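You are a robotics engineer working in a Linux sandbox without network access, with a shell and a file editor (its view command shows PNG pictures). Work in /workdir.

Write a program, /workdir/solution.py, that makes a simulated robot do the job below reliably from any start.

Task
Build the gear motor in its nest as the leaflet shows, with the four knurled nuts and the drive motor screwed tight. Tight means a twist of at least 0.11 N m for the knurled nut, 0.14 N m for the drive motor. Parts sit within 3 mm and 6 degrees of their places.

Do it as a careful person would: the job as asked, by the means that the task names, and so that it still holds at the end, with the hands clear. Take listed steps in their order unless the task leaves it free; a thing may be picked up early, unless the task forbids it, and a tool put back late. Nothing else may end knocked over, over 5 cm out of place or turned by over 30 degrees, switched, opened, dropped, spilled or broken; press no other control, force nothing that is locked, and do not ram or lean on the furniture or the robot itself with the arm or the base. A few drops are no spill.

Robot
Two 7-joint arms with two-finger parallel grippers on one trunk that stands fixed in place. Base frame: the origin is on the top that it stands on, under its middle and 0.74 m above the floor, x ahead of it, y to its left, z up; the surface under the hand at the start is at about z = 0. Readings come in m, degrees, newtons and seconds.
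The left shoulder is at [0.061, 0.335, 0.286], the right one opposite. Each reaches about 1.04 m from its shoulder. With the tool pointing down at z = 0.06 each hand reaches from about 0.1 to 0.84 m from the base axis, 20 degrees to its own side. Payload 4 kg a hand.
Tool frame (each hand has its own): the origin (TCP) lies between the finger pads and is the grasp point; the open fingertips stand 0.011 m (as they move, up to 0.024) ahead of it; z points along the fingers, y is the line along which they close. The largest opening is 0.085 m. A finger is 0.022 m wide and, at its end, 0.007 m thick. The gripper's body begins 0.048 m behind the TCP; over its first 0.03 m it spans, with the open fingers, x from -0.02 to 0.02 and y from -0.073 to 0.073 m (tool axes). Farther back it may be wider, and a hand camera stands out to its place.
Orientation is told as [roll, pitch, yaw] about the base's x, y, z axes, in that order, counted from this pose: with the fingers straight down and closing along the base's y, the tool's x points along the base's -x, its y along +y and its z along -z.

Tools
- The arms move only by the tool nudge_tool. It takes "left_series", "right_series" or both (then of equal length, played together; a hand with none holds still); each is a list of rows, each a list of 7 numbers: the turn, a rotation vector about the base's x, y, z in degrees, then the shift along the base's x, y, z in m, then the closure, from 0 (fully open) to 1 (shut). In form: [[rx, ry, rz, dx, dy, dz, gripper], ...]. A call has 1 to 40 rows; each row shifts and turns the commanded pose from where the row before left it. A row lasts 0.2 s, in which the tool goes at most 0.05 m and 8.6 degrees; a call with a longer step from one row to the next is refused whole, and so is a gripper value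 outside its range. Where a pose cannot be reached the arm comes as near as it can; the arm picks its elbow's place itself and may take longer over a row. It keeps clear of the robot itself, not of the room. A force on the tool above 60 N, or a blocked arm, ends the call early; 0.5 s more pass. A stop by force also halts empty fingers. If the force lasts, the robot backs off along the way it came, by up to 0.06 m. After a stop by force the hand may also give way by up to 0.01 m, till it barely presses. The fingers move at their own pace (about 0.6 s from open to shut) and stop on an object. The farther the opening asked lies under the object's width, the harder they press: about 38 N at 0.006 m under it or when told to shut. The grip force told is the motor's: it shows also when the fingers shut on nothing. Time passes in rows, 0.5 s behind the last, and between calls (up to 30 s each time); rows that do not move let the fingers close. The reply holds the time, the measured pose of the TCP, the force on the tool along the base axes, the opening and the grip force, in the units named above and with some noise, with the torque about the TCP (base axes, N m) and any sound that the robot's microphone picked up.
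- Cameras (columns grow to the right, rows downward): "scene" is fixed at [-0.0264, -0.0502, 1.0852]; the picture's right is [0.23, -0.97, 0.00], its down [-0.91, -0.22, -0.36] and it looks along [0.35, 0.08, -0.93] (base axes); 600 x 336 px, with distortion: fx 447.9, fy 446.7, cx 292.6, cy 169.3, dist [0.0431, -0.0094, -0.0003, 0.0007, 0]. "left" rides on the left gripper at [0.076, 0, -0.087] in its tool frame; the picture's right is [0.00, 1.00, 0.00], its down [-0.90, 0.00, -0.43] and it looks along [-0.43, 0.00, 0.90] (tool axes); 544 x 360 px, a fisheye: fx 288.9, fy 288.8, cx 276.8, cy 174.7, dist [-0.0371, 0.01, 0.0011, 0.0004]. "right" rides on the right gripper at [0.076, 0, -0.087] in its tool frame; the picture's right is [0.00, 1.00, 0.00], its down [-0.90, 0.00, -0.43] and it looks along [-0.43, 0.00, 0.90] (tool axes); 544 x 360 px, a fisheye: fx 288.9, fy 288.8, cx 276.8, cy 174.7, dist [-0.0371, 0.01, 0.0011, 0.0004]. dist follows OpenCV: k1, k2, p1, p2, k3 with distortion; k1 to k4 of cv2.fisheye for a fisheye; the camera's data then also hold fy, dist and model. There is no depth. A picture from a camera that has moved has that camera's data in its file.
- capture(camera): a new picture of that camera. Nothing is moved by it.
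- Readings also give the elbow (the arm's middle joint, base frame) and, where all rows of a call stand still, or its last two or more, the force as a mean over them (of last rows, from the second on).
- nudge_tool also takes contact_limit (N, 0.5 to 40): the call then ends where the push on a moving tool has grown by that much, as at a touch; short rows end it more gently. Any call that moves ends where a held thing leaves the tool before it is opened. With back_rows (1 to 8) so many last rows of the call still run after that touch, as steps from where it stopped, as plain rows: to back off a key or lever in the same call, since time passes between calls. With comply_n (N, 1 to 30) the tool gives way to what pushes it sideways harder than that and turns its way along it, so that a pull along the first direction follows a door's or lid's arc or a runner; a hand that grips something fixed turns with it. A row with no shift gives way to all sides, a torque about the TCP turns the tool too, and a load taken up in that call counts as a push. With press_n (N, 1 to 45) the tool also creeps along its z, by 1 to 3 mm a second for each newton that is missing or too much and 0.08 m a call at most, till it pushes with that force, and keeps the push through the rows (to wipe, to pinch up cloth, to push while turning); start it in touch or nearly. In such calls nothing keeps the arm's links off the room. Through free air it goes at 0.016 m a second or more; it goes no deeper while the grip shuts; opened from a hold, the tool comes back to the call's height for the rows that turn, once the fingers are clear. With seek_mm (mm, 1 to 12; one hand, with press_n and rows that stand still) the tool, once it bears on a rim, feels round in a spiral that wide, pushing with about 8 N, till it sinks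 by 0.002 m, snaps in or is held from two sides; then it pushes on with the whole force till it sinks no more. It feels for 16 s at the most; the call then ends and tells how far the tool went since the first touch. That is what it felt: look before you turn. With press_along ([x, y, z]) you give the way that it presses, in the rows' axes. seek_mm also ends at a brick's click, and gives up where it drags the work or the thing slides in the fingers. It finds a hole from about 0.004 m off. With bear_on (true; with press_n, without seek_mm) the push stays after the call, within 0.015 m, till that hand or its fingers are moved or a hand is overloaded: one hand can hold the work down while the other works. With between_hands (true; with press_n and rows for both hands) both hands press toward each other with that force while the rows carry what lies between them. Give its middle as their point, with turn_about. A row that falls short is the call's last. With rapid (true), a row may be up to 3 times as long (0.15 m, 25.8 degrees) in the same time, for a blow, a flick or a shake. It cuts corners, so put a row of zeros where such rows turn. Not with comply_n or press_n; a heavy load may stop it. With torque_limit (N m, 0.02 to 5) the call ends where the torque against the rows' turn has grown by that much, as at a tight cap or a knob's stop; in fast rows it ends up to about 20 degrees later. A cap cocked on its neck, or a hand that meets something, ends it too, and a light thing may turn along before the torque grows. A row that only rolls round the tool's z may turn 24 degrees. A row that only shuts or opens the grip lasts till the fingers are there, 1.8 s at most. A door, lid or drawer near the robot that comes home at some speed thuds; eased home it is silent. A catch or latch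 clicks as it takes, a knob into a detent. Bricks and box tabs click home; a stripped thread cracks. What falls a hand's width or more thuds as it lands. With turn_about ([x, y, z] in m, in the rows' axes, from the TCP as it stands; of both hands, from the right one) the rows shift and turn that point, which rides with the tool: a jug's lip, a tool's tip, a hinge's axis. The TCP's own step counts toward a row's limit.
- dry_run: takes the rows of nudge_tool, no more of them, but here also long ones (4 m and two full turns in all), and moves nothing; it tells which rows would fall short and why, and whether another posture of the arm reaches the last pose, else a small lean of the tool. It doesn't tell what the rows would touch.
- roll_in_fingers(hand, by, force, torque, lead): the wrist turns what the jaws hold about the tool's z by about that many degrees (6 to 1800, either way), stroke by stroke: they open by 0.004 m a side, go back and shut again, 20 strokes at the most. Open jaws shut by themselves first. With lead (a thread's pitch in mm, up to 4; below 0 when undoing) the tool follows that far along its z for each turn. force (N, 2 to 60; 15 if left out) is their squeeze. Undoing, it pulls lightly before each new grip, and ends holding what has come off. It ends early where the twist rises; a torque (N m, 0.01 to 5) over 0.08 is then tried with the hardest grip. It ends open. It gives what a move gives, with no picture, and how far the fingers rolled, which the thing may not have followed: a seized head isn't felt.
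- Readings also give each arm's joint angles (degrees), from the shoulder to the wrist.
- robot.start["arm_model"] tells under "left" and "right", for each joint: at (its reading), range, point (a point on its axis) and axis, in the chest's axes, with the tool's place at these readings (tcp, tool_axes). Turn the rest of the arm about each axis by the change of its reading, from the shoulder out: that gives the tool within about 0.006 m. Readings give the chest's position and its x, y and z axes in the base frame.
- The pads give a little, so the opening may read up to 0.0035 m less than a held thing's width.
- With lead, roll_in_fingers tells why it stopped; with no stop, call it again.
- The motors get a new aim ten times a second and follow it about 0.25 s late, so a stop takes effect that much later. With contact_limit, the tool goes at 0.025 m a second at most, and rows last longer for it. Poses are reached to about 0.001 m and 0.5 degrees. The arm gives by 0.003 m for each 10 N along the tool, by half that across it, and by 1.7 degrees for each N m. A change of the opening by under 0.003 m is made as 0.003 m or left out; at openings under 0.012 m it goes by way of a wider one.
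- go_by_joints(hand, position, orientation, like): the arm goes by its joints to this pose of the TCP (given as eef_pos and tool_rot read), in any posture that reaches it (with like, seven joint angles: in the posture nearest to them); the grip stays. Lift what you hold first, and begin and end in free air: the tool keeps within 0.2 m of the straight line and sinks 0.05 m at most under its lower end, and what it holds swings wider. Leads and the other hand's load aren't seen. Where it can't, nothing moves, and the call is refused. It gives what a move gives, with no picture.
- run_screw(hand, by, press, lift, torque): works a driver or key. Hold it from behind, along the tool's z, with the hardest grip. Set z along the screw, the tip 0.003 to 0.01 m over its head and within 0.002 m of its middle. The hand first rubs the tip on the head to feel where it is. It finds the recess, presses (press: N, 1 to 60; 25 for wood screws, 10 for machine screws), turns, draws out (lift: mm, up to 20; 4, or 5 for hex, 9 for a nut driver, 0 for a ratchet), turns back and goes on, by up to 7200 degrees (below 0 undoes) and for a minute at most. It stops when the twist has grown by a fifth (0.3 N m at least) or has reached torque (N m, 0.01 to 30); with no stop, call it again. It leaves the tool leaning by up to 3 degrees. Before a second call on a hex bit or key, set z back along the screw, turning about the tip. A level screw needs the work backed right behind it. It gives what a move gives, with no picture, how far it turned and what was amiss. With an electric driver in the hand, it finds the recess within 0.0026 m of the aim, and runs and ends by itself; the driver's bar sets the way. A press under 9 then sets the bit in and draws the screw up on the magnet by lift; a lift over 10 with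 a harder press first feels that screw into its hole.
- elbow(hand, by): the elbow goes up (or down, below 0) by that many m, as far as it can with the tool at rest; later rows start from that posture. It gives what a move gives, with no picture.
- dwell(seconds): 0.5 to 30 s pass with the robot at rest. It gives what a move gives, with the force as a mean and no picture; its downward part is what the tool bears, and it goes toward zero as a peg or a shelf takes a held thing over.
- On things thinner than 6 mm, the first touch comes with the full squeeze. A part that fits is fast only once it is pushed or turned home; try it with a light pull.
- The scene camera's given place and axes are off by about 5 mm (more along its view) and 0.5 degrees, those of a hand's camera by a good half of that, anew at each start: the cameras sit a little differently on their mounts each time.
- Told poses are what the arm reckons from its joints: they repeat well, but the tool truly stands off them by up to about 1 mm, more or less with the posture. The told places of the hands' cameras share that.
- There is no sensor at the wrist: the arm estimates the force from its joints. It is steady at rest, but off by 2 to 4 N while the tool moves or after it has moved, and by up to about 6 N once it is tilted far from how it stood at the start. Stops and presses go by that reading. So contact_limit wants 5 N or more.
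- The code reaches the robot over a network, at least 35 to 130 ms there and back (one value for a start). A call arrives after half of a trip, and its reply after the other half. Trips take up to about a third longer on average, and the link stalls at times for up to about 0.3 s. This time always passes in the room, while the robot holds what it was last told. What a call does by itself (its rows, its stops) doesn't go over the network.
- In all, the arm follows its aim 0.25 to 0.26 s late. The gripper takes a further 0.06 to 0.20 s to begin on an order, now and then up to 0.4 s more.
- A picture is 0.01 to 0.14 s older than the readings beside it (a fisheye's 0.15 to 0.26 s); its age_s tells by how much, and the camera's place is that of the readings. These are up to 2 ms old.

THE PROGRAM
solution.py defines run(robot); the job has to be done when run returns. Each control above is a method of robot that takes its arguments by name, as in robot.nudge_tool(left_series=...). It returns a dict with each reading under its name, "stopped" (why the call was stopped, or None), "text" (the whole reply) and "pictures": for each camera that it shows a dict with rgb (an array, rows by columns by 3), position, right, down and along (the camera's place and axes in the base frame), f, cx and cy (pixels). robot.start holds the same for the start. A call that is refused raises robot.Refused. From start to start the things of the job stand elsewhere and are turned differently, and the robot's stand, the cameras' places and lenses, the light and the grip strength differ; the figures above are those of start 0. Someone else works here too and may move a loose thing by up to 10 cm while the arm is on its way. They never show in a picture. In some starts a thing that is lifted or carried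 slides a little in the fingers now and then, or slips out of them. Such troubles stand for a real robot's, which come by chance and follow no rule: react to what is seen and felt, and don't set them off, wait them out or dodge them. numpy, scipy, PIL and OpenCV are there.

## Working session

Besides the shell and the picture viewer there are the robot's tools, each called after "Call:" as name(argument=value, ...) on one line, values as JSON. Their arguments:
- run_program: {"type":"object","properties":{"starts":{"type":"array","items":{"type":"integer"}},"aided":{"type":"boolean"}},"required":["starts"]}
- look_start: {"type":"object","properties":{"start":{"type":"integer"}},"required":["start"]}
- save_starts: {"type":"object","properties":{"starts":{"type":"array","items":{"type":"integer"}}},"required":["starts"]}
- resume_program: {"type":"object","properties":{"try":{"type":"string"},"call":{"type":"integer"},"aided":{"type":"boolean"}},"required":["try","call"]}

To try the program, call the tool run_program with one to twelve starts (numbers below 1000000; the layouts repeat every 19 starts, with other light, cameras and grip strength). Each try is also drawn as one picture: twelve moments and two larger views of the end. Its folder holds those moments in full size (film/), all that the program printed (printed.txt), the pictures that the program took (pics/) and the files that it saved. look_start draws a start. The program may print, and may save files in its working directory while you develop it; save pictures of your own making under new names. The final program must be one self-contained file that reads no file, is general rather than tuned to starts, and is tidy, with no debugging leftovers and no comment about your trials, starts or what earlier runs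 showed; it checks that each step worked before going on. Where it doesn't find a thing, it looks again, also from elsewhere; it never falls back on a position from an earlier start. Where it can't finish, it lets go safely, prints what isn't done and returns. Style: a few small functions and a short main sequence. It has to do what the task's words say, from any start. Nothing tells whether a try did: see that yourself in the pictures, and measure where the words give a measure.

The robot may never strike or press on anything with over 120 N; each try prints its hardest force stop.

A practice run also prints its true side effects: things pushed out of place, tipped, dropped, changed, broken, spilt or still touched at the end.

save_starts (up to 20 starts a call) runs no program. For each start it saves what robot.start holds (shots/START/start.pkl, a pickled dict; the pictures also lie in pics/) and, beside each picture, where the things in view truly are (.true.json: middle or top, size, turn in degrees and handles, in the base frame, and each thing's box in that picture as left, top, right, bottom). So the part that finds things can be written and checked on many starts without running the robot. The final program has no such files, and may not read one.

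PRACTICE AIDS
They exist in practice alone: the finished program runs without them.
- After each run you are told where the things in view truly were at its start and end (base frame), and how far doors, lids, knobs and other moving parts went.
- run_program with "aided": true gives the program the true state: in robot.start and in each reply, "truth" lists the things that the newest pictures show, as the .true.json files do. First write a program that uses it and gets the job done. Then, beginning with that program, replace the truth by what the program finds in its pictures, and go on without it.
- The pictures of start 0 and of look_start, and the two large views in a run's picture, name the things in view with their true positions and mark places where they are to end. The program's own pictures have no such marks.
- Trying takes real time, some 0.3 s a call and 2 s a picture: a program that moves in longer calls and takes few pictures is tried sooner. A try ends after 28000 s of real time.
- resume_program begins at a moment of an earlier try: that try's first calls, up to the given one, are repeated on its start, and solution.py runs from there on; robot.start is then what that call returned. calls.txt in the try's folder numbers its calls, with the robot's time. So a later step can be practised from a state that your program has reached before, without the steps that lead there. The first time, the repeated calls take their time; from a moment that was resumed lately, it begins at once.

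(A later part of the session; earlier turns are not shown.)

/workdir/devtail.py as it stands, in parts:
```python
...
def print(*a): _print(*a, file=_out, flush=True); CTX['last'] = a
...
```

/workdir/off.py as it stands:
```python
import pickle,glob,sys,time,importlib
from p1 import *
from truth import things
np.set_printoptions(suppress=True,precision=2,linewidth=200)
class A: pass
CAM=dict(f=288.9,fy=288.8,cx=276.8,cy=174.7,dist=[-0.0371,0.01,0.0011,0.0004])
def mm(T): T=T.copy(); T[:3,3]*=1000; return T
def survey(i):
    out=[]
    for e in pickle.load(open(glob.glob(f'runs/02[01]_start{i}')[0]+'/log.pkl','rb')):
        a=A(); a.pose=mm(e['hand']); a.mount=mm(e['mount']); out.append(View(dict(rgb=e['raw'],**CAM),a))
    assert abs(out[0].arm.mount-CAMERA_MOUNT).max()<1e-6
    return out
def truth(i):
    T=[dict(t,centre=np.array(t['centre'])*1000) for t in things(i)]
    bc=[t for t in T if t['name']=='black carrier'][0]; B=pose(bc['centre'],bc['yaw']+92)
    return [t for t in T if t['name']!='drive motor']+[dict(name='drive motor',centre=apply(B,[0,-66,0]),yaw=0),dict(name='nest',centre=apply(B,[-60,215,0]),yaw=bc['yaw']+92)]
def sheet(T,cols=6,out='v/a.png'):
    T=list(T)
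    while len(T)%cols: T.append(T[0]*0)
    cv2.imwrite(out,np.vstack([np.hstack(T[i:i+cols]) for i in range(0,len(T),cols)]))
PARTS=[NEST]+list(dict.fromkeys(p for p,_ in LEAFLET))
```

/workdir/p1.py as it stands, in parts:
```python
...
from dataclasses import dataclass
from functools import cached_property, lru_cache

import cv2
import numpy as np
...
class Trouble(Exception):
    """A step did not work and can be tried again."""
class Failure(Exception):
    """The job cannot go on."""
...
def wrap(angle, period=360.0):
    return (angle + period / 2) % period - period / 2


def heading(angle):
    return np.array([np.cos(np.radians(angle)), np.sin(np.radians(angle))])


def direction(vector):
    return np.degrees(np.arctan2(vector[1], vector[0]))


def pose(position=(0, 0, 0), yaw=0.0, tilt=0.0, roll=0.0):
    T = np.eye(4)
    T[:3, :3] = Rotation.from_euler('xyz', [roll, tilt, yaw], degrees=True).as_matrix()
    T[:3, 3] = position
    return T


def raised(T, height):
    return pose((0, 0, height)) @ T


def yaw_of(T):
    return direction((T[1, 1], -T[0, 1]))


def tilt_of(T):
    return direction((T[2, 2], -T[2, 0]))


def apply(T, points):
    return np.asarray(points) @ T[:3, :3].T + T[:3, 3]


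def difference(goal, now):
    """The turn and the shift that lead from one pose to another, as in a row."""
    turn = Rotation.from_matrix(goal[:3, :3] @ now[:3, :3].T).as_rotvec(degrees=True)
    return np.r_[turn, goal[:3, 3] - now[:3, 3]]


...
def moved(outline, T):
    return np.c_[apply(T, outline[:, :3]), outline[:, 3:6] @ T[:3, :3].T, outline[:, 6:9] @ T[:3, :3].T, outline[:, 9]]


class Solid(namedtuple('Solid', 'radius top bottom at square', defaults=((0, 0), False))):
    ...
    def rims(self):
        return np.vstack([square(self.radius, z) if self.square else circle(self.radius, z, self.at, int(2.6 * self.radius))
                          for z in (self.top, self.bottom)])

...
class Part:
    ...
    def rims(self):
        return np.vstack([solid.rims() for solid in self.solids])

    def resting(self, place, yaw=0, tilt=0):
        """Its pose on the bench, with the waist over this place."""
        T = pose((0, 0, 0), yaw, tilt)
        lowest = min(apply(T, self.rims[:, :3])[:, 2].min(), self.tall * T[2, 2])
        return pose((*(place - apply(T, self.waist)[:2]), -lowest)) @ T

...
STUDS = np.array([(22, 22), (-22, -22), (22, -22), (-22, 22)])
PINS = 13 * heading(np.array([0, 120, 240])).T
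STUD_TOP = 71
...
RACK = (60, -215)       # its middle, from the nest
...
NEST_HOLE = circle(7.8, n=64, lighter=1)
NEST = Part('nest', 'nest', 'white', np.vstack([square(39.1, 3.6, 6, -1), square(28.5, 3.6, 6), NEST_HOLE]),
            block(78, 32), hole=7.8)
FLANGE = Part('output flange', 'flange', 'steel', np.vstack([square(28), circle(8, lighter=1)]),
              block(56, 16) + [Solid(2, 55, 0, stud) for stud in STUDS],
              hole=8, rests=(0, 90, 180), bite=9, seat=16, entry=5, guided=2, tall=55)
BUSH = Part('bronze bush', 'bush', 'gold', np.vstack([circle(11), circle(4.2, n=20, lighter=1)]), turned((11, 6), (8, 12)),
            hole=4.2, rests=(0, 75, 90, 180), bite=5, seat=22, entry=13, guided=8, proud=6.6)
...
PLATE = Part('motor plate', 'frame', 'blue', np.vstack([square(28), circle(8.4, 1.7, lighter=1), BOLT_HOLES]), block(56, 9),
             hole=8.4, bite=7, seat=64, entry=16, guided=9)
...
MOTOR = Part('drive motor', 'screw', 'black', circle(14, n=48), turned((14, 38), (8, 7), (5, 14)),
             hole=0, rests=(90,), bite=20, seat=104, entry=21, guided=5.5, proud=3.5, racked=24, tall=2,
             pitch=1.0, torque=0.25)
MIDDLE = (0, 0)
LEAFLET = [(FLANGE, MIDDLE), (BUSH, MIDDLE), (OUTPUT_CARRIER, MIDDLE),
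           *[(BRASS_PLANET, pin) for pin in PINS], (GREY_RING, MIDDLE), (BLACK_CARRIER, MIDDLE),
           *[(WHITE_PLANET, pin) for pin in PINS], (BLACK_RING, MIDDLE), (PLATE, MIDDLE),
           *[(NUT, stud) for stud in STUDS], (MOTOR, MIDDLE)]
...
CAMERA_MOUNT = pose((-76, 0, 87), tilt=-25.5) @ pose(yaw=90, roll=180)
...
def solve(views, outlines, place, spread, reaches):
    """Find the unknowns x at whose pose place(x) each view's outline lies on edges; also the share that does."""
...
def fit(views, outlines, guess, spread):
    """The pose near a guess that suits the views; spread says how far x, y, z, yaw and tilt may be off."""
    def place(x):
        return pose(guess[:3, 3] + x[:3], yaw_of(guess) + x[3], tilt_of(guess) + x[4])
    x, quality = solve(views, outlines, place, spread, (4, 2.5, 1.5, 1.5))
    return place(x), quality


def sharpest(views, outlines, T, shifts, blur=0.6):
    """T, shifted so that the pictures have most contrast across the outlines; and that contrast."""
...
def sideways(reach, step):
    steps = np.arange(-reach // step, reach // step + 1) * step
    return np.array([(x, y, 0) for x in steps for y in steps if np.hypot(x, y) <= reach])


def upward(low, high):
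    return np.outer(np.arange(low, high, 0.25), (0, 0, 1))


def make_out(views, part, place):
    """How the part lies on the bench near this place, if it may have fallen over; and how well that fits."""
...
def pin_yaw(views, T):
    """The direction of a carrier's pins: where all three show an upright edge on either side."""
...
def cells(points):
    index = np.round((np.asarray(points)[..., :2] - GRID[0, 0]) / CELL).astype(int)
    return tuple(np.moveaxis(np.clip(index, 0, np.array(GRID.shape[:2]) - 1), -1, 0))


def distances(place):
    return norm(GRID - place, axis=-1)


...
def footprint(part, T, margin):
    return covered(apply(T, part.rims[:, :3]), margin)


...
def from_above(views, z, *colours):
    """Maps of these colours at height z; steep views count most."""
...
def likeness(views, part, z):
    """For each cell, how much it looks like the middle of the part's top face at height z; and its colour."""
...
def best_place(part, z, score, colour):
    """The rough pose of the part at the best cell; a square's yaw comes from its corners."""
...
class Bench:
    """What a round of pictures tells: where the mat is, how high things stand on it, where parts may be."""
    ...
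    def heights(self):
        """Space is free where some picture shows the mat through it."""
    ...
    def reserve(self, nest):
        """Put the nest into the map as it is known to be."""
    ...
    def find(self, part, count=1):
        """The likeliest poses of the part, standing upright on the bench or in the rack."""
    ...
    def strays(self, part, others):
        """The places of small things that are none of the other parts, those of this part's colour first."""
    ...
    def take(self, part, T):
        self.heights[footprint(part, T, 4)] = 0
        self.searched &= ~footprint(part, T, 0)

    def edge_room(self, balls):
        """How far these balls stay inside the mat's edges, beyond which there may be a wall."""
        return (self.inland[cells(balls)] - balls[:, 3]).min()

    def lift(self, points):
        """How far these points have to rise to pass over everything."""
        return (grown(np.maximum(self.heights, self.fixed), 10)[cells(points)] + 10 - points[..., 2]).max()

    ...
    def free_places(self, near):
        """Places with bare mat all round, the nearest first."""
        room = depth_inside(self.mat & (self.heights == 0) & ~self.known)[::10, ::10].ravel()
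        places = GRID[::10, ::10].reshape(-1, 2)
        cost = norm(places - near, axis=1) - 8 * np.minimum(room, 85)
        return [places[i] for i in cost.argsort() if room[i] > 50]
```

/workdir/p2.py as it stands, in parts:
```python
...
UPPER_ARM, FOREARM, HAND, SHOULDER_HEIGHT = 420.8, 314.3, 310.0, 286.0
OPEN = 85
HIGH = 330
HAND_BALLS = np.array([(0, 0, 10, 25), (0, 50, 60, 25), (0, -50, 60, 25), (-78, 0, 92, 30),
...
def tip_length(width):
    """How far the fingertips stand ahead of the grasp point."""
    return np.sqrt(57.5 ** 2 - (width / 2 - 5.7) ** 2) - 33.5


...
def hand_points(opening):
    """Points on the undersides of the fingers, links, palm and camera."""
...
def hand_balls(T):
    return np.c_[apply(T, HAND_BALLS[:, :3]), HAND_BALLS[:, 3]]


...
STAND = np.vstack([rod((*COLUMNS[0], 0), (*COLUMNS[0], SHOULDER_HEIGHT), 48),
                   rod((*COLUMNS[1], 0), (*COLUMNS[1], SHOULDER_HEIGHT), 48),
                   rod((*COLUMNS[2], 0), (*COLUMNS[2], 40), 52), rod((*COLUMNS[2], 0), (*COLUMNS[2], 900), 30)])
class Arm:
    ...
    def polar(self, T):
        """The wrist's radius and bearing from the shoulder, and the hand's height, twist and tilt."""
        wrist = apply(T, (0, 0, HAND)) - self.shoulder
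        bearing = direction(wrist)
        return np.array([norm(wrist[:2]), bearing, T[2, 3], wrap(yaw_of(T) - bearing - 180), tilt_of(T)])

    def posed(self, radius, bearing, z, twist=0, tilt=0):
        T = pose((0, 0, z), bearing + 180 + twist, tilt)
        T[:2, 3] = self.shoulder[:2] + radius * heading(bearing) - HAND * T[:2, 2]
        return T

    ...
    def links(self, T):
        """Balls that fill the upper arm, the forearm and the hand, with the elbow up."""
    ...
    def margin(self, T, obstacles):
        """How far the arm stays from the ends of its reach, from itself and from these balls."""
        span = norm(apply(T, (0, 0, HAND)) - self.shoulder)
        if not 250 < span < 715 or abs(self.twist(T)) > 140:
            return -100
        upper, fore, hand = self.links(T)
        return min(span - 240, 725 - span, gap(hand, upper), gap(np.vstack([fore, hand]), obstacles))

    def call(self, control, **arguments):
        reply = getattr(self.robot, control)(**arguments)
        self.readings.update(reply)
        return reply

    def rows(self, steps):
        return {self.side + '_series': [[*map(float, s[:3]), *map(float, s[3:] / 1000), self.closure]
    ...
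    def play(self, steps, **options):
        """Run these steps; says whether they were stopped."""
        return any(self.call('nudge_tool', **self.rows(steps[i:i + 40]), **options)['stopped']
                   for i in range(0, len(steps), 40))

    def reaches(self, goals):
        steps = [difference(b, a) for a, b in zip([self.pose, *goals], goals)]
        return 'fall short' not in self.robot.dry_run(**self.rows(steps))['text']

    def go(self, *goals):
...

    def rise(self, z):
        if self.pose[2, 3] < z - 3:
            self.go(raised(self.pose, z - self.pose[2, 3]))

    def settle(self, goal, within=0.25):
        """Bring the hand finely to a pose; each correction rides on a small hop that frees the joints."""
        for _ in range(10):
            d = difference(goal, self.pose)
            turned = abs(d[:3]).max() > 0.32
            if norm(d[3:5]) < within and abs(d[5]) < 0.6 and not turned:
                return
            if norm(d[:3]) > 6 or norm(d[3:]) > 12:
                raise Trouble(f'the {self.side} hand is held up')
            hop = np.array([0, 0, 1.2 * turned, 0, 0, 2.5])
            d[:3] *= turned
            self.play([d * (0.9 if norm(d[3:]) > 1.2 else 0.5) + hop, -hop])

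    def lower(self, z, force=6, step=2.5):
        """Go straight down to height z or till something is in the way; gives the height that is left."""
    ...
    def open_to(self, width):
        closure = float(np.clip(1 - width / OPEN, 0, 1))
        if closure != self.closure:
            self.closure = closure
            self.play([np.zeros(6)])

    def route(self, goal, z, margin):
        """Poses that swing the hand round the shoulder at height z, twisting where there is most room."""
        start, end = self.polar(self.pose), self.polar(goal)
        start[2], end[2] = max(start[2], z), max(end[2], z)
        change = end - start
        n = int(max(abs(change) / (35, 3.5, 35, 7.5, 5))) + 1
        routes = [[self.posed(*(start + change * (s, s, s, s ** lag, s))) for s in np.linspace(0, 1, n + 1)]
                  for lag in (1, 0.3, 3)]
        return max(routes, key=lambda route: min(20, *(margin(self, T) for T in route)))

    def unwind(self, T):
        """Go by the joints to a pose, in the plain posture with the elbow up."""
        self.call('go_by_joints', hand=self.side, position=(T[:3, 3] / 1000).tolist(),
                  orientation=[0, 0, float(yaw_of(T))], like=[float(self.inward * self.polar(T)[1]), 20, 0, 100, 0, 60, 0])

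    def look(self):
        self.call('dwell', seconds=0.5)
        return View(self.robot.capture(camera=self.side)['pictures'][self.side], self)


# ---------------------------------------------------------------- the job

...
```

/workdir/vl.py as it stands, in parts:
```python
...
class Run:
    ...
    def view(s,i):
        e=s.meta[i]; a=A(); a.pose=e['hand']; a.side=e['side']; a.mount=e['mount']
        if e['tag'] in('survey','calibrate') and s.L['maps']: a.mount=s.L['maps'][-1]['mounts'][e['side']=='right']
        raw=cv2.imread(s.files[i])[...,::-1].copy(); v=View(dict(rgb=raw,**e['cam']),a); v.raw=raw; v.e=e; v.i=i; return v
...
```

```bash
cd /workdir; cat > t_held.py <<'E'
from vl import *
R={}
for d in sorted(glob.glob('runs/02[23]_start*')):
    r=Run(d[5:])
    for i,e in enumerate(r.meta):
        if e['tag']!='sits_true': continue
        part=[p for p in PARTS if p.name==e['step']][0]; v=r.view(i); held=e['held']
        c=(e['hand']@held)[:3,3]
        T=[t for t in e['truth'] or [] if t['name']==part.name and norm(np.array(t['centre'][:2])*1000-c[:2])<25 and abs(t['foot_top_z'][1]*1000-c[2]-part.tall)<15]
        dz=T[0]['foot_top_z'][1]*1000-c[2]-part.tall-(2 if part is PLATE else 0) if T else np.nan
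        x,y=abs(moved(part.outline,held)[:,:2]).T
        outline=part.outline[(y<0.4*part.width)|(x>16)]
        E=v.hand@held
        G,_=sharpest([v],[outline],E,upward(-8,3))
        S,q=fit([v],[outline],G,(0.2,0.2,1,1,0))
        R.setdefault(part.name,[]).append((S[2,3]-E[2,3],dz,q,d[5:],i))
for k,rows in R.items():
    a=np.array([r[:3] for r in rows]); print(k,len(a),'est %.2f sd %.2f'%(np.median(a[:,0]),a[:,0].std()),'qmin',np.sort(a[:,2])[:3],[(round(float(r[0]),1),round(float(r[1]),1),r[3][2:3]+r[3][9:],r[4]) for r in rows if r[0]<-1.3 or r[1]<-1.3])
E
python t_held.py
cat > t_insp.py <<'E'
from vl import *
R={}
for d in sorted(glob.glob('runs/023_start*')):
    r=Run(d[5:]); F=[f for f in r.fits if f['tag']=='inspect']
    for k,f in enumerate(F):
        part=[p for p in PARTS if p.name==f['step']][0]
        for absent,g in ((0,f),(1,F[k-1])):
            if absent and k==0: continue
            V=[r.view(i) for i in g['views'][::2]]
            if absent and len(V)==1 and 0: continue
            seat=f['guess'].copy()
            G,_=sharpest(V,[part.outline]*len(V),seat,upward(-1,part.entry+4))
            S,q=fit(V,[part.outline]*len(V),G,(1,1,1,2*part.square,0))
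            S0,q0=fit(V,[part.outline]*len(V),seat,(1,1,1,2*part.square,0))
            R.setdefault((part.name,absent),[]).append((S[2,3]-seat[2,3],q,S0[2,3]-seat[2,3],q0))
for k,a in R.items():
    a=np.array(a); print(k,len(a),'search z',np.sort(a[:,0])[[0,-2,-1]],'q',np.sort(a[:,1])[[0,1,-1]],'| at seat z',np.sort(a[:,2])[[0,-2,-1]],'q',np.sort(a[:,3])[[0,1,-2,-1]])
E
python t_insp.py
```

```text
output flange 14 est -0.11 sd 1.17 qmin [0.53 0.55 0.57] [(-4.4, nan, '210', 34)]
bronze bush 13 est -0.30 sd 0.71 qmin [0.53 0.53 0.55] []
output carrier 11 est -0.53 sd 0.72 qmin [0.43 0.6  0.67] [(-1.4, -0.4, '311', 50), (-1.3, -0.8, '37', 49), (-1.3, 0.4, '39', 51)]
brass planet gear 33 est 0.21 sd 0.53 qmin [0.68 0.74 0.79] []
grey ring gear 6 est 0.15 sd 0.32 qmin [0.66 0.78 0.81] []
black carrier 6 est 0.48 sd 0.46 qmin [0.5  0.5  0.57] []
white planet gear 18 est 0.65 sd 0.34 qmin [0.59 0.65 0.74] []
black ring gear 6 est 0.08 sd 0.33 qmin [0.69 0.7  0.78] []
motor plate 7 est -0.06 sd 0.86 qmin [0.53 0.57 0.59] [(-1.5, -2.3, '39', 125)]
knurled nut 24 est 0.31 sd 0.60 qmin [0.85 0.91 0.94] [(-0.7, -1.7, '31', 121)]
drive motor 6 est 2.09 sd 0.39 qmin [0.5  0.57 0.57] []
('output flange', 0) 12 search z [-0.21  0.45  0.51] q [0.66 0.69 0.85] | at seat z [-0.18  0.39  0.42] q [0.67 0.7  0.82 0.85]
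('bronze bush', 0) 11 search z [-1.26 -0.18  2.13] q [0.75 0.77 0.9 ] | at seat z [-0.48 -0.12  0.45] q [0.75 0.79 0.87 0.88]
('bronze bush', 1) 11 search z [2.48 3.38 4.14] q [0.15 0.16 0.23] | at seat z [0.78 1.34 1.47] q [0.17 0.17 0.22 0.24]
('output carrier', 0) 9 search z [-0.74  1.31  3.18] q [0.64 0.68 0.78] | at seat z [-0.6   1.22  2.24] q [0.66 0.69 0.72 0.73]
('output carrier', 1) 9 search z [11.18 40.88 41.5 ] q [0.19 0.19 0.27] | at seat z [-0.02  0.64  0.78] q [0.06 0.06 0.19 0.19]
('brass planet gear', 0) 24 search z [-0.29  3.87 13.01] q [0.31 0.6  0.96] | at seat z [-0.3   0.62  0.8 ] q [0.65 0.65 0.94 0.96]
('brass planet gear', 1) 24 search z [-1.7  13.18 13.35] q [0.19 0.19 0.4 ] | at seat z [-1.44  0.53  0.59] q [0.09 0.17 0.4  0.41]
('grey ring gear', 0) 6 search z [-0.46 -0.09  0.64] q [0.78 0.8  0.85] | at seat z [-0.41 -0.09  0.02] q [0.8  0.81 0.83 0.84]
('grey ring gear', 1) 6 search z [-1.84 -1.12  0.46] q [0.21 0.25 0.33] | at seat z [-1.22  0.21  0.37] q [0.23 0.24 0.33 0.34]
('black carrier', 0) 6 search z [0.   0.86 1.41] q [0.41 0.48 0.56] | at seat z [-0.17  0.39  0.86] q [0.45 0.46 0.55 0.56]
('black carrier', 1) 6 search z [-0.48  0.91  3.25] q [0.31 0.42 0.46] | at seat z [-0.43 -0.06  0.28] q [0.4  0.44 0.46 0.46]
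('white planet gear', 0) 18 search z [-0.71  3.87  5.27] q [0.75 0.81 1.  ] | at seat z [0.04 0.82 1.13] q [0.75 0.77 1.   1.  ]
('white planet gear', 1) 18 search z [-0.53 13.91 14.11] q [0.12 0.14 0.42] | at seat z [-0.62  0.77  0.82] q [0.1  0.12 0.38 0.4 ]
('black ring gear', 0) 6 search z [-1.26 -0.07 -0.06] q [0.58 0.73 0.78] | at seat z [-0.96 -0.12 -0.11] q [0.58 0.73 0.76 0.79]
('black ring gear', 1) 6 search z [-1.46 -1.04 -0.93] q [0.27 0.28 0.33] | at seat z [-0.93 -0.37 -0.27] q [0.25 0.25 0.32 0.33]
('motor plate', 0) 6 search z [-0.45 -0.18 -0.16] q [0.56 0.57 0.69] | at seat z [-0.44 -0.15 -0.12] q [0.56 0.57 0.65 0.7 ]
('motor plate', 1) 6 search z [-1.   11.84 12.  ] q [0.17 0.18 0.25] | at seat z [-0.42  0.14  0.25] q [0.17 0.19 0.28 0.33]
```

```bash
cd /workdir; python - <<'E'
s=open('p1.py').read()
s=s.replace("PINS = 13 * heading(np.array([0, 120, 240])).T","PINS = 13 * heading(np.array([60, 180, 300])).T")
s=s.replace('''    def edge_room(self, balls):''','''    def put(self, part, T):
        self.heights[footprint(part, T, 2)] = apply(T, part.rims[:, :3])[:, 2].max() + 10
        self.searched |= footprint(part, T, 20)

    def edge_room(self, balls):''')
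open('p1.py','w').write(s)

s=open('p2.py').read()
s=s.replace("OPEN = 85\n","REACH = 718  # from the shoulder to the wrist\nOPEN = 85\n")
s=s.replace('''        T = pose((0, 0, z), bearing + 180 + twist, tilt)
''','''        T = pose((0, 0, z), bearing + 180 + twist, tilt)
        radius = min(radius, np.sqrt(REACH ** 2 - (z + HAND * T[2, 2] - SHOULDER_HEIGHT) ** 2))
''')
s=s.replace("if not 250 < span < 715 or","if not 250 < span < REACH or")
s=s.replace('''        reply = getattr(self.robot, control)(**arguments)
''','''        try:
            reply = getattr(self.robot, control)(**arguments)
        except self.robot.Refused as refusal:
            raise Trouble(refusal) from refusal
''')
a=s.index('    def rise(self, z):'); b=s.index('    def settle(')
s=s[:a]+'''    def rise(self, z):
        start = self.polar(self.pose)
        if start[2] < z - 3:
            self.go(*self.leg(start, np.r_[start[:2], z, start[3:]]))

'''+s[b:]
a=s.index('    def route(self, goal, z, margin):'); b=s.index('    def unwind(')
s=s[:a]+'''    def leg(self, start, end, lag=1):
        """Poses between two sets of polar coordinates; with a lag over 1 the hand twists late."""
        change = end - start
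        n = int(max(abs(change) / (35, 3.5, 35, 7.5, 5))) + 1
        return [self.posed(*(start + change * (s, s, s, s ** lag, s))) for s in np.linspace(0, 1, n + 1)[1:]]

    def route(self, goal, z, margin):
        """Poses that swing the hand round the shoulder at height z, twisting where there is most room."""
        start, end = self.polar(self.pose), self.polar(goal)
        up, over = (np.r_[p[:2], max(p[2], z), p[3:]] for p in (start, end))
        swing = max((self.leg(up, over, lag) for lag in (1, 0.3, 3)),
                    key=lambda leg: min(20, *(margin(self, T) for T in leg)))
        return [*self.leg(start, up), *swing, *self.leg(over, end)[:-1], goal]

'''+s[b:]
s=s.replace('''        steps = [difference(b, a) for a, b in zip([self.pose, *goals], goals)]
        return 'fall short' ''','''        goals = goals[::-1 - len(goals) // 20][::-1]
        steps = [difference(b, a) for a, b in zip([self.pose, *goals], goals)]
        return 'fall short' ''')
s=s[:s.index('# ---------------------------------------------------------------- the job')]
s+='''# ---------------------------------------------------------------- ways to hold a part

# held: the part's pose in the hand; width: what the fingers span; direct: fit to go into the nest so.
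Grip = namedtuple('Grip', 'arm part held width direct')

# Tilt of the hand and shift along its x. Only the first holds a part as it has to go in.
LEANS = [(0, 0), (0, 5), (0, -5), (0, 7), (0, -7), (15, -4), (-15, 4), (25, -4), (-25, 4), (35, -4), (-35, 4)]
RACK_LEANS = {'carrier': [(0, 0)], 'screw': [(0, 0), (12, 0), (-12, 0), (22, 0), (-22, 0)]}
TILTS = (-37, 56)  # near the bench, with the camera under and over the hand


def upright(T):
    return T[2, 2] > 0.99


def in_rack(part, T):
    return upright(T) and T[2, 3] > part.length + 15


def lowest_tips(tilt):
    """The least height of the fingertips' middle at which their corners clear the bench."""
    return 1.5 + 11 * abs(np.sin(np.radians(tilt)))


def next_rest(part, held):
    """The most upright way in which a part that is held so can be laid on the bench."""
    return next((rest for rest in part.rests if TILTS[0] < tilt_of(pose(tilt=rest) @ inv(held)) < TILTS[1]), None)


def standing_holds(part, T):
    """Ways to take an upright part: the hand's pose, the part's pose in it, the width, direct."""
    sides = [(yaw, part.width, -part.bite) for yaw in range(0, 360, 90 if part.square else 30 if part.tall > 5 else 15)]
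    studs = [(yaw, 66, part.tall - 14) for yaw in range(45, 360, 90) if part is FLANGE]
    for yaw, width, tips in sides + studs:
        for tilt, shift in RACK_LEANS[part.kind] if in_rack(part, T) else LEANS:
            z = max(tips, lowest_tips(tilt) - part.length)
            hand = T @ pose(yaw=yaw) @ pose((shift, 0, z), 0, tilt) @ pose((0, 0, tip_length(width)))
            direct = width == part.width and (tilt == shift == 0 or in_rack(part, T))
            if direct or part is not FLANGE or width != part.width:
                yield hand, inv(hand) @ T @ pose(yaw=0 if part.square or part.kind == 'carrier' else yaw), width, direct


def lying_holds(part, T):
    """Ways to take a fallen part, with the fingers closing along the line about which it has to be turned up."""
    waist = apply(T, part.waist)
    for spin in range(0, 360 if T[2, 2] < -0.99 else 1, 90 if part.square else 30):
        for yaw, tilt in [(yaw, tilt) for yaw in (0, 180) for tilt in (-35, -20, 0, 20, 35, 45, 55)]:
            z = max(waist[2] - 4, lowest_tips(tilt))
            aside = np.clip((z - waist[2] + 2) / np.tan(np.radians(tilt or 90)), -7, 7) if z > waist[2] - 2 else 0
            hand = (pose(waist * (1, 1, 0), yaw_of(T) + spin + yaw) @ pose((-aside, 0, z), 0, tilt)
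                    @ pose((0, 0, tip_length(part.width))))
            held = inv(hand) @ T @ pose(yaw=-spin)
            yield hand, held, part.width, part is MOTOR and TILTS[0] < tilt_of(inv(held)) < TILTS[1]


def stud_room(hand, width, nest):
    """How far the fingers stay from the studs that stand beside them."""
    studs = abs(apply(inv(pose(hand[:3, 3], yaw_of(hand))) @ nest, np.c_[STUDS, np.zeros(4)])[:, :2])
    studs = studs[norm(studs, axis=1) > 6]
    return min(norm(np.maximum(studs - (x, width / 2 + y), 0), axis=1).min() for x, y in ((11, 11), (8, 16))) - 2


# ---------------------------------------------------------------- the job

# Wrist radius, inward bearing and tilt of the views of the bench. After the first two, a view is only
# taken where the earlier ones show the mat under the hand.
SURVEY = [(200, 15, 25), (220, 15, 0), (240, -30, 0), (420, -10, 0), (320, -5, 25), (420, 25, 0), (350, 30, 25),
          (420, 55, 0), (240, 65, 0)]
FAR_SURVEY = [(560, 35, 25), (600, 20, 12), (560, 8, 25)]
OVERLOOK = pose((40, 0, 140))
PECKS = [np.zeros(2), *[r * heading(a + 30 * i) for i, r in enumerate((0.8, 1.5, 2.2)) for a in (0, 180, 60, 240, 120, 300)]]
TRIES = 14


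class Job:
    def __init__(self, robot):
        readings = dict(robot.start)
        self.arms = [Arm(robot, side, readings) for side in ('left', 'right')]
        self.steps = list(LEAFLET)
        self.busy = None       # the arm that is not at rest
        self.grip = None       # what it holds
        self.bench = None
        self.nest = None
        self.slot = None       # where in the rack a part was last taken
        self.body = pose()     # the flange with its studs, relative to the nest
        self.carrier = pose()  # the carrier on top, likewise

    # ---- moving about

    def margin(self, arm, T):
        other = self.arms[arm is self.arms[0]]
        margin = arm.margin(T, np.vstack([STAND, *other.links(other.rest)]))
        return min(margin, self.bench.edge_room(hand_balls(T))) if self.bench else margin

    def use(self, arm):
        if self.busy not in (None, arm):
            self.travel(self.busy, self.busy.rest)
        self.busy = arm

    def route(self, arm, goal):
        """A way to the goal on which the hand and its load pass over everything."""
        if not self.bench:
            return arm.route(goal, 310, self.margin)
        points = hand_points(round(arm.width))[::3]
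        if self.grip:
            points = np.vstack([points, apply(self.grip.held, self.grip.part.rims[:, :3])])
        points = np.array([apply(raised(T, -T[2, 3]), points) for T in arm.route(goal, 0, self.margin)])
        return arm.route(goal, min(max(self.bench.lift(points), 100 - points[..., 2].min()), HIGH), self.margin)

    def travel(self, arm, goal):
        self.use(arm)
        arm.go(*self.route(arm, goal))

    def look_from(self, arm, T):
        """A picture from this pose, or from as near above it as there is room."""
        arm.open_to(OPEN)
        self.travel(arm, raised(T, np.clip(self.bench.lift(apply(T, hand_points(OPEN))), 0, 80)) if self.bench else T)
        return arm.look()

    def go_to_rest(self, arm):
        """Rise, and take the resting pose in the plain posture, whatever posture the arm has got into."""
        with suppress(Trouble):
            arm.rise(HIGH + 20)
        try:
            arm.unwind(arm.rest)
        except Trouble:
            with suppress(Trouble):
                arm.go(*arm.route(arm.rest, HIGH, self.margin))
                arm.unwind(arm.rest)
        if self.busy is arm and norm(difference(arm.rest, arm.pose)) < 20:
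            self.busy = None

    # ---- getting to know the bench

    def survey(self):
        self.bench, views = None, []
        for arm in self.arms:
            for i, (radius, bearing, tilt) in enumerate(SURVEY + FAR_SURVEY):
                T = arm.posed(radius, bearing * arm.inward, 310, 0, tilt)
                if i < 2 or Bench(views).edge_room(hand_balls(T)) > (25 if i < len(SURVEY) else 100):
                    views.append(self.look_from(arm, T))
            rests = [arm.posed(300, bearing * arm.inward, 420) for bearing in (-25, -15, -5)]
            arm.rest = next((T for T in rests if Bench(views).edge_room(hand_balls(T)) > 25), arm.rest)
        self.map(views)

    def map(self, views):
        self.bench = Bench(views)
        if self.nest is not None:
            self.bench.reserve(self.nest)

    def prepare(self):
        """Find the nest, and let each hand learn from it how its camera sits."""
        for _ in range(3):
            for arm in self.arms:
                self.go_to_rest(arm)
            with suppress(Trouble):
                self.survey()
                nest = self.rough_nest()
                for arm in self.arms[::-1]:
                    self.calibrate(arm, nest)
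                self.nest = self.arms[0].nest
                return self.map(self.bench.views)
        raise Failure('the nest was not found')

    def rough_nest(self):
        """The nest's pose from the map; its x points the way that has the rack on the right."""
        white = from_above(self.bench.views, 45, 'white')[0]
        poses = [T @ pose(yaw=yaw) for T in self.bench.find(NEST) for yaw in range(0, 360, 90)]
        if not poses:
            raise Trouble('the nest is not in view')
        rack = [(RACK[0] + x, RACK[1] + y, 0) for x in (-8, 0, 8) for y in range(-80, 81, 5)]
        return max(poses, key=lambda T: white[cells(apply(T, rack))].mean())

    def calibrate(self, arm, nest):
        views = [self.look_from(arm, arm.above((*nest[:2, 3], z), twist) @ pose((ahead, 0, 0)))
                 for twist, z, ahead in ((0, 180, 0), (-45, 95, 0), (-90, 180, 70), (-130, 95, 0),
                                         (45, 95, 0), (90, 180, 70), (130, 95, 0), (130, 180, 0))]
        floor = self.touch(arm, arm.above(nest[:3, 3], 0), 20)
        arm.nest = raised(nest, floor - nest[2, 3])
        for outline, reaches, turn in ((NEST_HOLE, (12, 8, 4), 0), (NEST.outline, (4, 2, 1.5, 1.5), 3)):
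            mount, guess = arm.mount, arm.nest

            def place(x):
                arm.mount = pose(x[:3]) @ mount @ pose((0, 0, 0), *x[3:6])
                arm.nest = guess @ pose((x[6], x[7], 0), x[8])
                return arm.nest
            x, quality = solve(views, [outline] * len(views), place, (3, 3, 3, 0.4, 0.4, 0.4, 5, 5, turn), reaches)
            place(x)
        if quality < 0.5:
            arm.mount = CAMERA_MOUNT
            raise Trouble('what stands there does not look like the nest')

    def touch(self, arm, T, opening=0):
        """The height of the surface near T, felt with the fingertips."""
        arm.open_to(opening)
        self.travel(arm, raised(T, tip_length(opening) + 60))
        arm.settle(raised(T, tip_length(opening) + 60), 0.6)
        arm.lower(T[2, 3] + tip_length(opening) + 14, 10, 5)
        arm.lower(T[2, 3] + tip_length(opening) - 5, 5, 2)
        z = arm.pose[2, 3] - tip_length(arm.width)
        arm.rise(T[2, 3] + 100)
        return z

    # ---- finding a part

    def sight(self, grip, hand, T):
        """The exact pose of an upright part near T, seen from far and from near."""
        arm, part = grip.arm, grip.part
        far = self.look_from(arm, hand @ OVERLOOK)
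        score, colour = likeness([far], part, T[2, 3])
        score *= distances(T[:2, 3]) < 18
        if score.max() < 0.2:
            raise Trouble('it is not where it was seen')
        seen = best_place(part, T[2, 3], score, colour)
        seen = pose(seen[:3, 3], yaw_of(T) + part.square * wrap(yaw_of(seen) - yaw_of(T), 90))
        seen, _ = sharpest([far], [part.outline], seen, sideways(min(0.4 * part.width, 15), 1))
        seen, _ = fit([far], [part.outline], seen, (3, 3, 0, 3 * part.square, 0))
        hover = seen @ inv(T) @ hand
        near = self.look_from(arm, raised(hover, T[2, 3] + max(45, part.tall + 24) - hover[2, 3]))
        seen, quality = fit([far, near], [part.outline] * 2, seen, (3, 3, 2, 3 * part.square, 0))
        if quality < 0.55 or abs(seen[2, 3] - T[2, 3]) > 4:
            raise Trouble('what lies there does not look like it')
        yaw = yaw_of(T) + wrap(pin_yaw([far, near], seen) - yaw_of(T), 120) if part.kind == 'carrier' else yaw_of(seen)
        return pose((*seen[:2, 3], T[2, 3]), yaw)

    def examine(self, part, place):
        """Look at a place from three sides, and make out how the part lies there."""
        poses = [pose((*place, 15), yaw, tilt) @ pose((0, 0, 80)) for yaw in range(0, 360, 20) for tilt in (0, 15, -15, -30)]
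        arm, poses = max(((arm, [T for T in poses if self.margin(arm, T) > 25]) for arm in self.arms),
                         key=lambda way: len(way[1]))
        if len(poses) < 3:
            raise Trouble('no hand reaches it')
        poses.sort(key=arm.twist)
        views = [self.look_from(arm, poses[int(share * len(poses))]) for share in (0.1, 0.5, 0.9)]
        T, quality = make_out(views, part, place)
        if quality < 0.45:
            raise Trouble('what lies there does not look like it')
        return T

    def search(self, part, place):
        """Look over the bench afresh, and closely at whatever may be the part."""
        self.survey()
        for T in self.bench.find(part, 2):
            with suppress(Trouble):
                return self.sight(*self.plan(part, T, place), T)
        for spot in self.bench.strays(part, [other for other, _ in self.steps])[:6]:
            with suppress(Trouble):
                return self.examine(part, spot)
        raise Trouble('it was not found')

    # ---- taking it and putting it down

    def grips(self, part, T, blocked):
        """The ways to take the part at T, the best first."""
        room, found = self.bench.room(part, T), []
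        for hand, held, width, direct in (standing_holds if upright(T) else lying_holds)(part, T):
            space, tilt = room(apply(hand, hand_points(width + 8))), abs(tilt_of(hand))
            merit = 1.5 * min(space, 6) + 0.2 * space - 6 * (space <= 0) - 0.05 * tilt
            merit -= 8 * sum(norm(difference(hand, other) / (12, 12, 12, 2, 2, 2)) < 2 for other in blocked)
            if upright(T):
                merit += 5 * (direct and tilt < 1)
            elif direct:
                merit += 15 - 0.08 * abs(tilt_of(inv(held)))
            else:
                rest = next_rest(part, held)
                merit -= 0.2 * rest + 0.07 * abs(tilt_of(pose(tilt=rest) @ inv(held)))
            for arm in self.arms:
                margin = min(self.margin(arm, G) for G in (hand, hand @ OVERLOOK if upright(T) else raised(hand, 60)))
                if margin > 10:
                    cost = 0.25 * max(40 - margin, 0) + 0.004 * abs(arm.twist(hand)) + 0.3 * (arm is not self.busy)
                    found.append((merit - cost, Grip(arm, part, held, width, direct), hand))
        return [way[1:] for way in sorted(found, key=lambda way: -way[0])]

    def plan(self, part, T, place, blocked=()):
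        ways = (way for way in self.grips(part, T, blocked) if not way[0].direct or self.seating(way[0], place) is not None)
        for grip, hand in islice(ways, 16):
            self.use(grip.arm)
            first = hand @ OVERLOOK if upright(T) else raised(hand, 60)
            if grip.arm.reaches([*self.route(grip.arm, first), raised(hand, 50), hand]):
                return grip, hand
        raise Trouble('no hand reaches it')

    def grasp(self, grip, hand):
        """Come down round the part from above and close on it; says whether the way was free."""
        arm, over = grip.arm, grip.part.bite + 3
        arm.open_to(grip.width + 8)
        arm.go(raised(hand, arm.pose[2, 3] - hand[2, 3]))
        for height, force, step in ((over, 10, 5), (0, 8, 3)):
            if arm.lower(hand[2, 3] + height, force, step) > 1.5:
                arm.rise(arm.pose[2, 3] + 50)
                return False
            arm.settle(raised(hand, height), 0.4)
        x, _, z = (inv(arm.pose) @ hand)[:3, 3]
        arm.open_to(grip.width - 7)
        self.grip = grip._replace(held=pose((x, 0, z)) @ grip.held)
        self.check_grip()
        return True

    def pick(self, part, T, place):
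        blocked = []
        for _ in range(7):
            grip, hand = self.plan(part, T, place, blocked)
            if upright(T):
                planned, T = T, self.sight(grip, hand, T)
                if norm((T - planned)[:2, 3]) > 6 or abs(wrap(yaw_of(T) - yaw_of(planned))) > 7:
                    continue
                hand = T @ inv(planned) @ hand
            else:
                self.travel(grip.arm, raised(hand, 60))
            if self.grasp(grip, raised(hand, grip.arm.nest[2, 3] - NEST.length)):
                break
            blocked.append(hand)
        else:
            raise Trouble('the fingers do not get at it')
        self.bench.take(part, T)
        if in_rack(part, T):
            self.slot = T
            grip.arm.go(*[raised(grip.arm.pose, z) for z in range(5, 65, 5)])

    def holding(self):
        if self.grip and not -3.5 < self.grip.arm.width - self.grip.width < 2:
            self.grip = None
        return self.grip is not None

    def check_grip(self):
        if not self.holding():
            raise Trouble('it is not in the fingers')

    def sits_true(self):
        """Whether the part is seen as the fingers took it; if it has only slid down, allow for that."""
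        self.check_grip()
        arm, part, held = self.grip[:3]
        view = arm.look()
        x, y = abs(moved(part.outline, held)[:, :2]).T
        outline, expected = part.outline[(y < 0.4 * part.width) | (x > 16)], view.hand @ held
        seen, _ = sharpest([view], [outline], expected, upward(-8, 3))
        seen, quality = fit([view], [outline], seen, (0.2, 0.2, 1, 1, 0))
        slide = expected[2, 3] - seen[2, 3]
        if slide > 1.4 and quality > 0.4:
            self.grip = self.grip._replace(held=inv(view.hand) @ raised(expected, -slide))
        return quality > 0.3 or part is MOTOR

    def let_go(self):
        arm = self.grip.arm
        arm.open_to(self.grip.width + 6)
        self.grip = None
        arm.play([(0, 0, 0, 0, 0, 20)] * 3)

    def landings(self):
        """Poses in which the held part may be left: as upright as can be on a free place, or else in its slot."""
        arm, part, held = self.grip[:3]
        rest = next_rest(part, held)
        if rest is None:
            yield [self.slot @ pose(yaw=yaw) for yaw in range(0, 360, 15)]
            return
        for place in self.bench.free_places(self.nest[:2, 3]):
            if min(norm(place - a.shoulder[:2]) for a in self.arms) > 300 and norm(place) > 200:
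                poses = [part.resting(place, yaw, rest) for yaw in range(0, 360, 15)]
                yield [T for T in poses if self.bench.lift(apply(T @ inv(held), hand_points(OPEN))) < 20]

    def set_down(self):
        """Leave the held part where a hand can take it well; gives its pose there."""
        arm, part, held = self.grip[:3]

        def ease(T):
            return min(self.margin(arm, T @ inv(held)), 60) - 0.1 * abs(arm.twist(T @ inv(held)))
        ways = (T for poses in self.landings() for T in sorted(poses, key=ease)[::-1][:3] if ease(T) > 10)
        for T in islice(ways, 12):
            hand = T @ inv(held)
            above = raised(hand, 50 if in_rack(part, T) else 25)
            if arm.reaches([*self.route(arm, above), hand]):
                break
        else:
            raise Trouble('there is no free place for it')
        self.travel(arm, above)
        self.check_grip()
        arm.settle(above, 0.6)
        arm.lower(hand[2, 3] - 6, 5, 2)
        self.let_go()
        self.bench.put(part, T)
        if abs(tilt_of(hand)) > 5:
            self.go_to_rest(arm)
        return T if upright(T) else self.examine(part, apply(T, part.waist)[:2])

    # ---- putting it in

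    def seat(self, arm, part, place):
        frame = self.carrier if part.kind == 'planet' else self.body
        return arm.nest @ frame @ pose((*place, part.seat), 180 * (part.kind == 'carrier'))

    def seating(self, grip, place):
        """The hand's pose with the part home, turned so that the fingers pass between the studs."""
        arm, part = grip.arm, grip.part
        seat, studs = self.seat(arm, part, place), arm.nest @ self.body
        hands = [seat @ pose(yaw=yaw) @ inv(grip.held)
                 for yaw in range(0, 360, {'planet': 5, 'carrier': 120}.get(part.kind, 90))]
        ways = [(min(stud_room(hand, part.width, studs), 8) - 0.005 * abs(arm.twist(hand)), hand)
                for hand in hands if self.margin(arm, hand) > 5]
        room, hand = max(ways, key=lambda way: way[0], default=(0, None))
        return hand if room > 2 else None

    def insert(self, place):
        """Lower the part to its seat, trying a little to each side where it bears on a rim."""
        arm, part = self.grip[:2]
        over = STUD_TOP + 12 + part.length - part.seat
        hand = self.seating(self.grip, place)
        if hand is None:
            return False
        self.travel(arm, raised(hand, over))
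        held = self.grip.held
        if not self.sits_true():
            return False
        hand = hand @ held @ inv(self.grip.held)
        arm.settle(raised(hand, over), 0.6)
        height = max(arm.lower(hand[2, 3] + part.entry + 2, 8, 5), 0) + part.entry + 2
        for offset in PECKS:
            arm.settle(pose((*offset, height)) @ hand)
            arm.lower(hand[2, 3] + part.proud - (part.kind != 'planet'), 7)
            if part is BUSH and arm.pose[2, 3] - hand[2, 3] > part.guided:
                arm.play([np.zeros(6)] * 3, press_n=14, seek_mm=1.5)
            self.check_grip()
            height = arm.pose[2, 3] - hand[2, 3] + 2.5
            if height - 2.5 < part.guided:
                return True
            arm.play([(0, 0, 0, 0, 0, 2.5)])
        arm.rise(hand[2, 3] + over)
        return False

    def true_carrier(self, place):
        """Turn the carrier to the leaflet's way, by the planet that is held on one of its pins."""
        arm, part = self.grip[:2]
        if abs(yaw_of(self.carrier)) > 2.5:
            before = self.seat(arm, part, place)
            self.carrier = pose(self.carrier[:3, 3])
            arm.play([difference(self.seat(arm, part, place), before) * (0, 0, 0, 0.5, 0.5, 0)] * 2)

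    def press_home(self, arm, part):
        """Push with the shut fingers, harder each time, till the part is home."""
        seat = self.seat(arm, part, MIDDLE)
        hand = min((seat @ pose((0, 0, tip_length(0)), yaw) for yaw in range(0, 360, 90)), key=lambda G: abs(arm.twist(G)))
        arm.open_to(0)
        self.travel(arm, raised(hand, 60))
        arm.settle(raised(hand, 60), 0.4)
        arm.lower(hand[2, 3] + 14, 10, 5)
        arm.lower(hand[2, 3] - 1)
        for force in (20, 32, 45, 45):
            if 0.8 < arm.pose[2, 3] - hand[2, 3] < part.guided + 1:
                arm.play([np.zeros(6)] * 8, press_n=force)
        arm.play([(0, 0, 0, 0, 0, 20)] * 5)

    def inspect(self, arm, part, place):
        """The height above home at which the part is seen, if it is; one that is home tells where the next go."""
        seat = self.seat(arm, part, place)
        twists = (-70, 70) if part.kind == 'planet' or part.hole > 20 else (-120, -40, 40, 120)
        views = [self.look_from(arm, arm.above((*seat[:2, 3], seat[2, 3] + 60), twist))
                 for twist in twists[::1 if arm.twist(arm.pose) < 0 else -1]]
        outlines, spread = [part.outline] * len(views), (1, 1, 1, 2 * part.square, 0)
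        seen, quality = fit(views, outlines, seat, spread)
        if quality < 0.4 or seen[2, 3] - seat[2, 3] > 1.8:
            seen, quality = fit(views, outlines, sharpest(views, outlines, seat, upward(1, part.entry + 4))[0], spread)
            return seen[2, 3] - seat[2, 3] if quality > 0.5 else None
        middle = (inv(arm.nest) @ seen)[:3, 3] * (1, 1, 0)
        if part.kind == 'carrier':
            self.carrier = pose(middle, wrap(pin_yaw(views, seen) - yaw_of(seat), 120))
        elif part.kind == 'planet':
            self.carrier = pose(self.carrier[:3, 3], wrap(direction(middle - self.carrier[:3, 3]) - direction(place)))
        elif part in (FLANGE, BUSH, PLATE):
            self.body = pose(middle, yaw_of(inv(arm.nest) @ seen))
        return 0

    def take_again(self, grip, place, height):
        """Close the upright hand on a part that stands in the nest, so high above home."""
        arm, part = grip.arm, grip.part
        grip = grip._replace(held=pose((0, 0, part.bite - tip_length(part.width)), yaw_of(grip.held)))
        hand = self.seating(grip, place)
        if hand is not None:
            arm.open_to(part.width + 8)
            self.travel(arm, raised(hand, max(height + part.bite + 8, STUD_TOP + 20 - part.seat)))
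            arm.settle(raised(hand, arm.pose[2, 3] - hand[2, 3]), 0.5)
        if hand is None or not self.grasp(grip, raised(hand, height)):
            raise Trouble('the fingers do not get at it in the nest')

    def leave(self, place):
        """Let go of the part and see that it is home; if it is not, take it out again."""
        grip = self.grip
        arm, part = grip.arm, grip.part
        if part.kind == 'planet':
            self.true_carrier(place)
        self.let_go()
        if part is BUSH:
            self.press_home(arm, part)
        height = self.inspect(arm, part, place)
        if height == 0:
            return True
        self.take_again(grip, place, height or 0)
        if height is None:  # the fingers have found it at home
            self.let_go()
            return True
        arm.go(*[raised(arm.pose, z) for z in range(5, 75, 5)])
        return False

    def screw(self, place):
        """Turn the part in till it is tight and feel that it has come down; if not, undo it again."""
        grip = self.grip
        arm, part = grip.arm, grip.part
        top = self.seat(arm, part, place)
        if not upright(arm.pose):
            self.let_go()
            self.take_again(grip, place, part.proud)
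        turned, tight = 0, False
        while not tight and turned < 360 * (part.proud / part.pitch + 3):
            reply = arm.call('roll_in_fingers', hand=arm.side, by=720, lead=part.pitch, torque=part.torque)
            turned += max(reply['fingers rolled'], 90)
            tight = 'torque' in (reply['stopped'] or '')
        self.let_go()
        self.go_to_rest(arm)
        height = self.touch(arm, arm.above(top[:3, 3], 0)) - top[2, 3] - part.tall
        if tight and abs(height) < 1:
            return True
        self.take_again(grip, place, height)
        for _ in range(5):
            arm.call('roll_in_fingers', hand=arm.side, by=-720, lead=-part.pitch, torque=2 * part.torque)
            if arm.width < part.width + 2:
                self.go_to_rest(arm)
                return False
        self.let_go()
        raise Failure(f'the {part.name} is stuck')

    def add(self, part, place):
        """Do one step of the leaflet."""
        T = next(iter(self.bench.find(part)), None)
        for _ in range(TRIES):
            try:
                if not self.holding():
                    known, T = T, None
                    self.pick(part, self.search(part, place) if known is None else known, place)
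                if not (self.grip.direct and self.insert(place)):
                    T = self.set_down()
                elif (self.screw if part.pitch else self.leave)(place):
                    return
            except Trouble as trouble:
                print(f'{part.name}: {trouble}; trying again')
                if self.holding():
                    self.grip = self.grip._replace(direct=False)
                self.stand_back()
        raise Failure(f'the {part.name} could not be put in')

    def stand_back(self):
        if self.busy:
            self.go_to_rest(self.busy)

    def finish(self):
        """Put down what is still held and take the hands clear."""
        with suppress(Trouble):
            if self.holding():
                self.set_down()
        if self.holding():
            self.grip.arm.lower(0)
            self.let_go()
        self.stand_back()


def run(robot):
    job = Job(robot)
    try:
        job.prepare()
        while job.steps:
            job.add(*job.steps[0])
            print('in place:', job.steps.pop(0)[0].name)
    except Failure as reason:
        print(f'Stopped: {reason}. Not done:', ', '.join(part.name for part, _ in job.steps))
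    job.finish()
'''
open('p2.py','w').write(s)
s=open('p1.py').read()
s=s.replace("from functools import cached_property, lru_cache\n","from functools import cached_property, lru_cache\nfrom itertools import islice\n")
open('p1.py','w').write(s)
E
cat t_plan.py
```

```text
from off import *
exec(open('p2.py').read())
class R: start={}
for i in eval(sys.argv[1]):
    V=survey(i); J=Job(R); J.map(V); B=J.bench; N=B.find(NEST); M=B.find(MOTOR)
    back=direction((M-N)[:2,3])+90; N=pose(N[:3,3],back+wrap(yaw_of(N)-back,90)); J.nest=N; B.reserve(N)
    for a in J.arms: a.nest=N
    np.savez_compressed(f'v/h{i}.npz',h=B.heights); tr=truth(i); out=[]; t0=time.time()
    for part,place in LEAFLET:
        T=B.find(part)
        if T is None: out.append(part.name+' NONE'); continue
        near=min(tr,key=lambda t:norm(T[:2,3]-t['centre'][:2]))
        if near['name']!=part.name and norm(T[:2,3]-near['centre'][:2])<15: out.append(f'{part.name} WRONG {near["name"]}')
        G=[(g,h) for g,h in J.grips(part,T)[:60] if not g.direct or J.seating(g,place) is not None]
        if not G: out.append(f'{part.name} {T[:2,3]} NO GRIP'); B.take(part,T); continue
        g,h=G[0]; r=B.room(part,T)(apply(h,hand_points(g.width+8))); m=min(J.margin(g.arm,x) for x in (h,h@OVERLOOK)); J.busy=g.arm
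        if r<6 or m<25 or not g.direct: out.append(f'{part.name[:12]}{T[:2,3].astype(int)} {g.arm.side[0]} tw{g.arm.twist(h):.0f} t{tilt_of(h):.0f}{"" if g.direct else "*"} r{r:.0f} m{m:.0f}')
        B.take(part,T)
    print(i,'yaw %.0f'%yaw_of(N),'%.0fs'%(time.time()-t0),' | '.join(out),flush=True)
```

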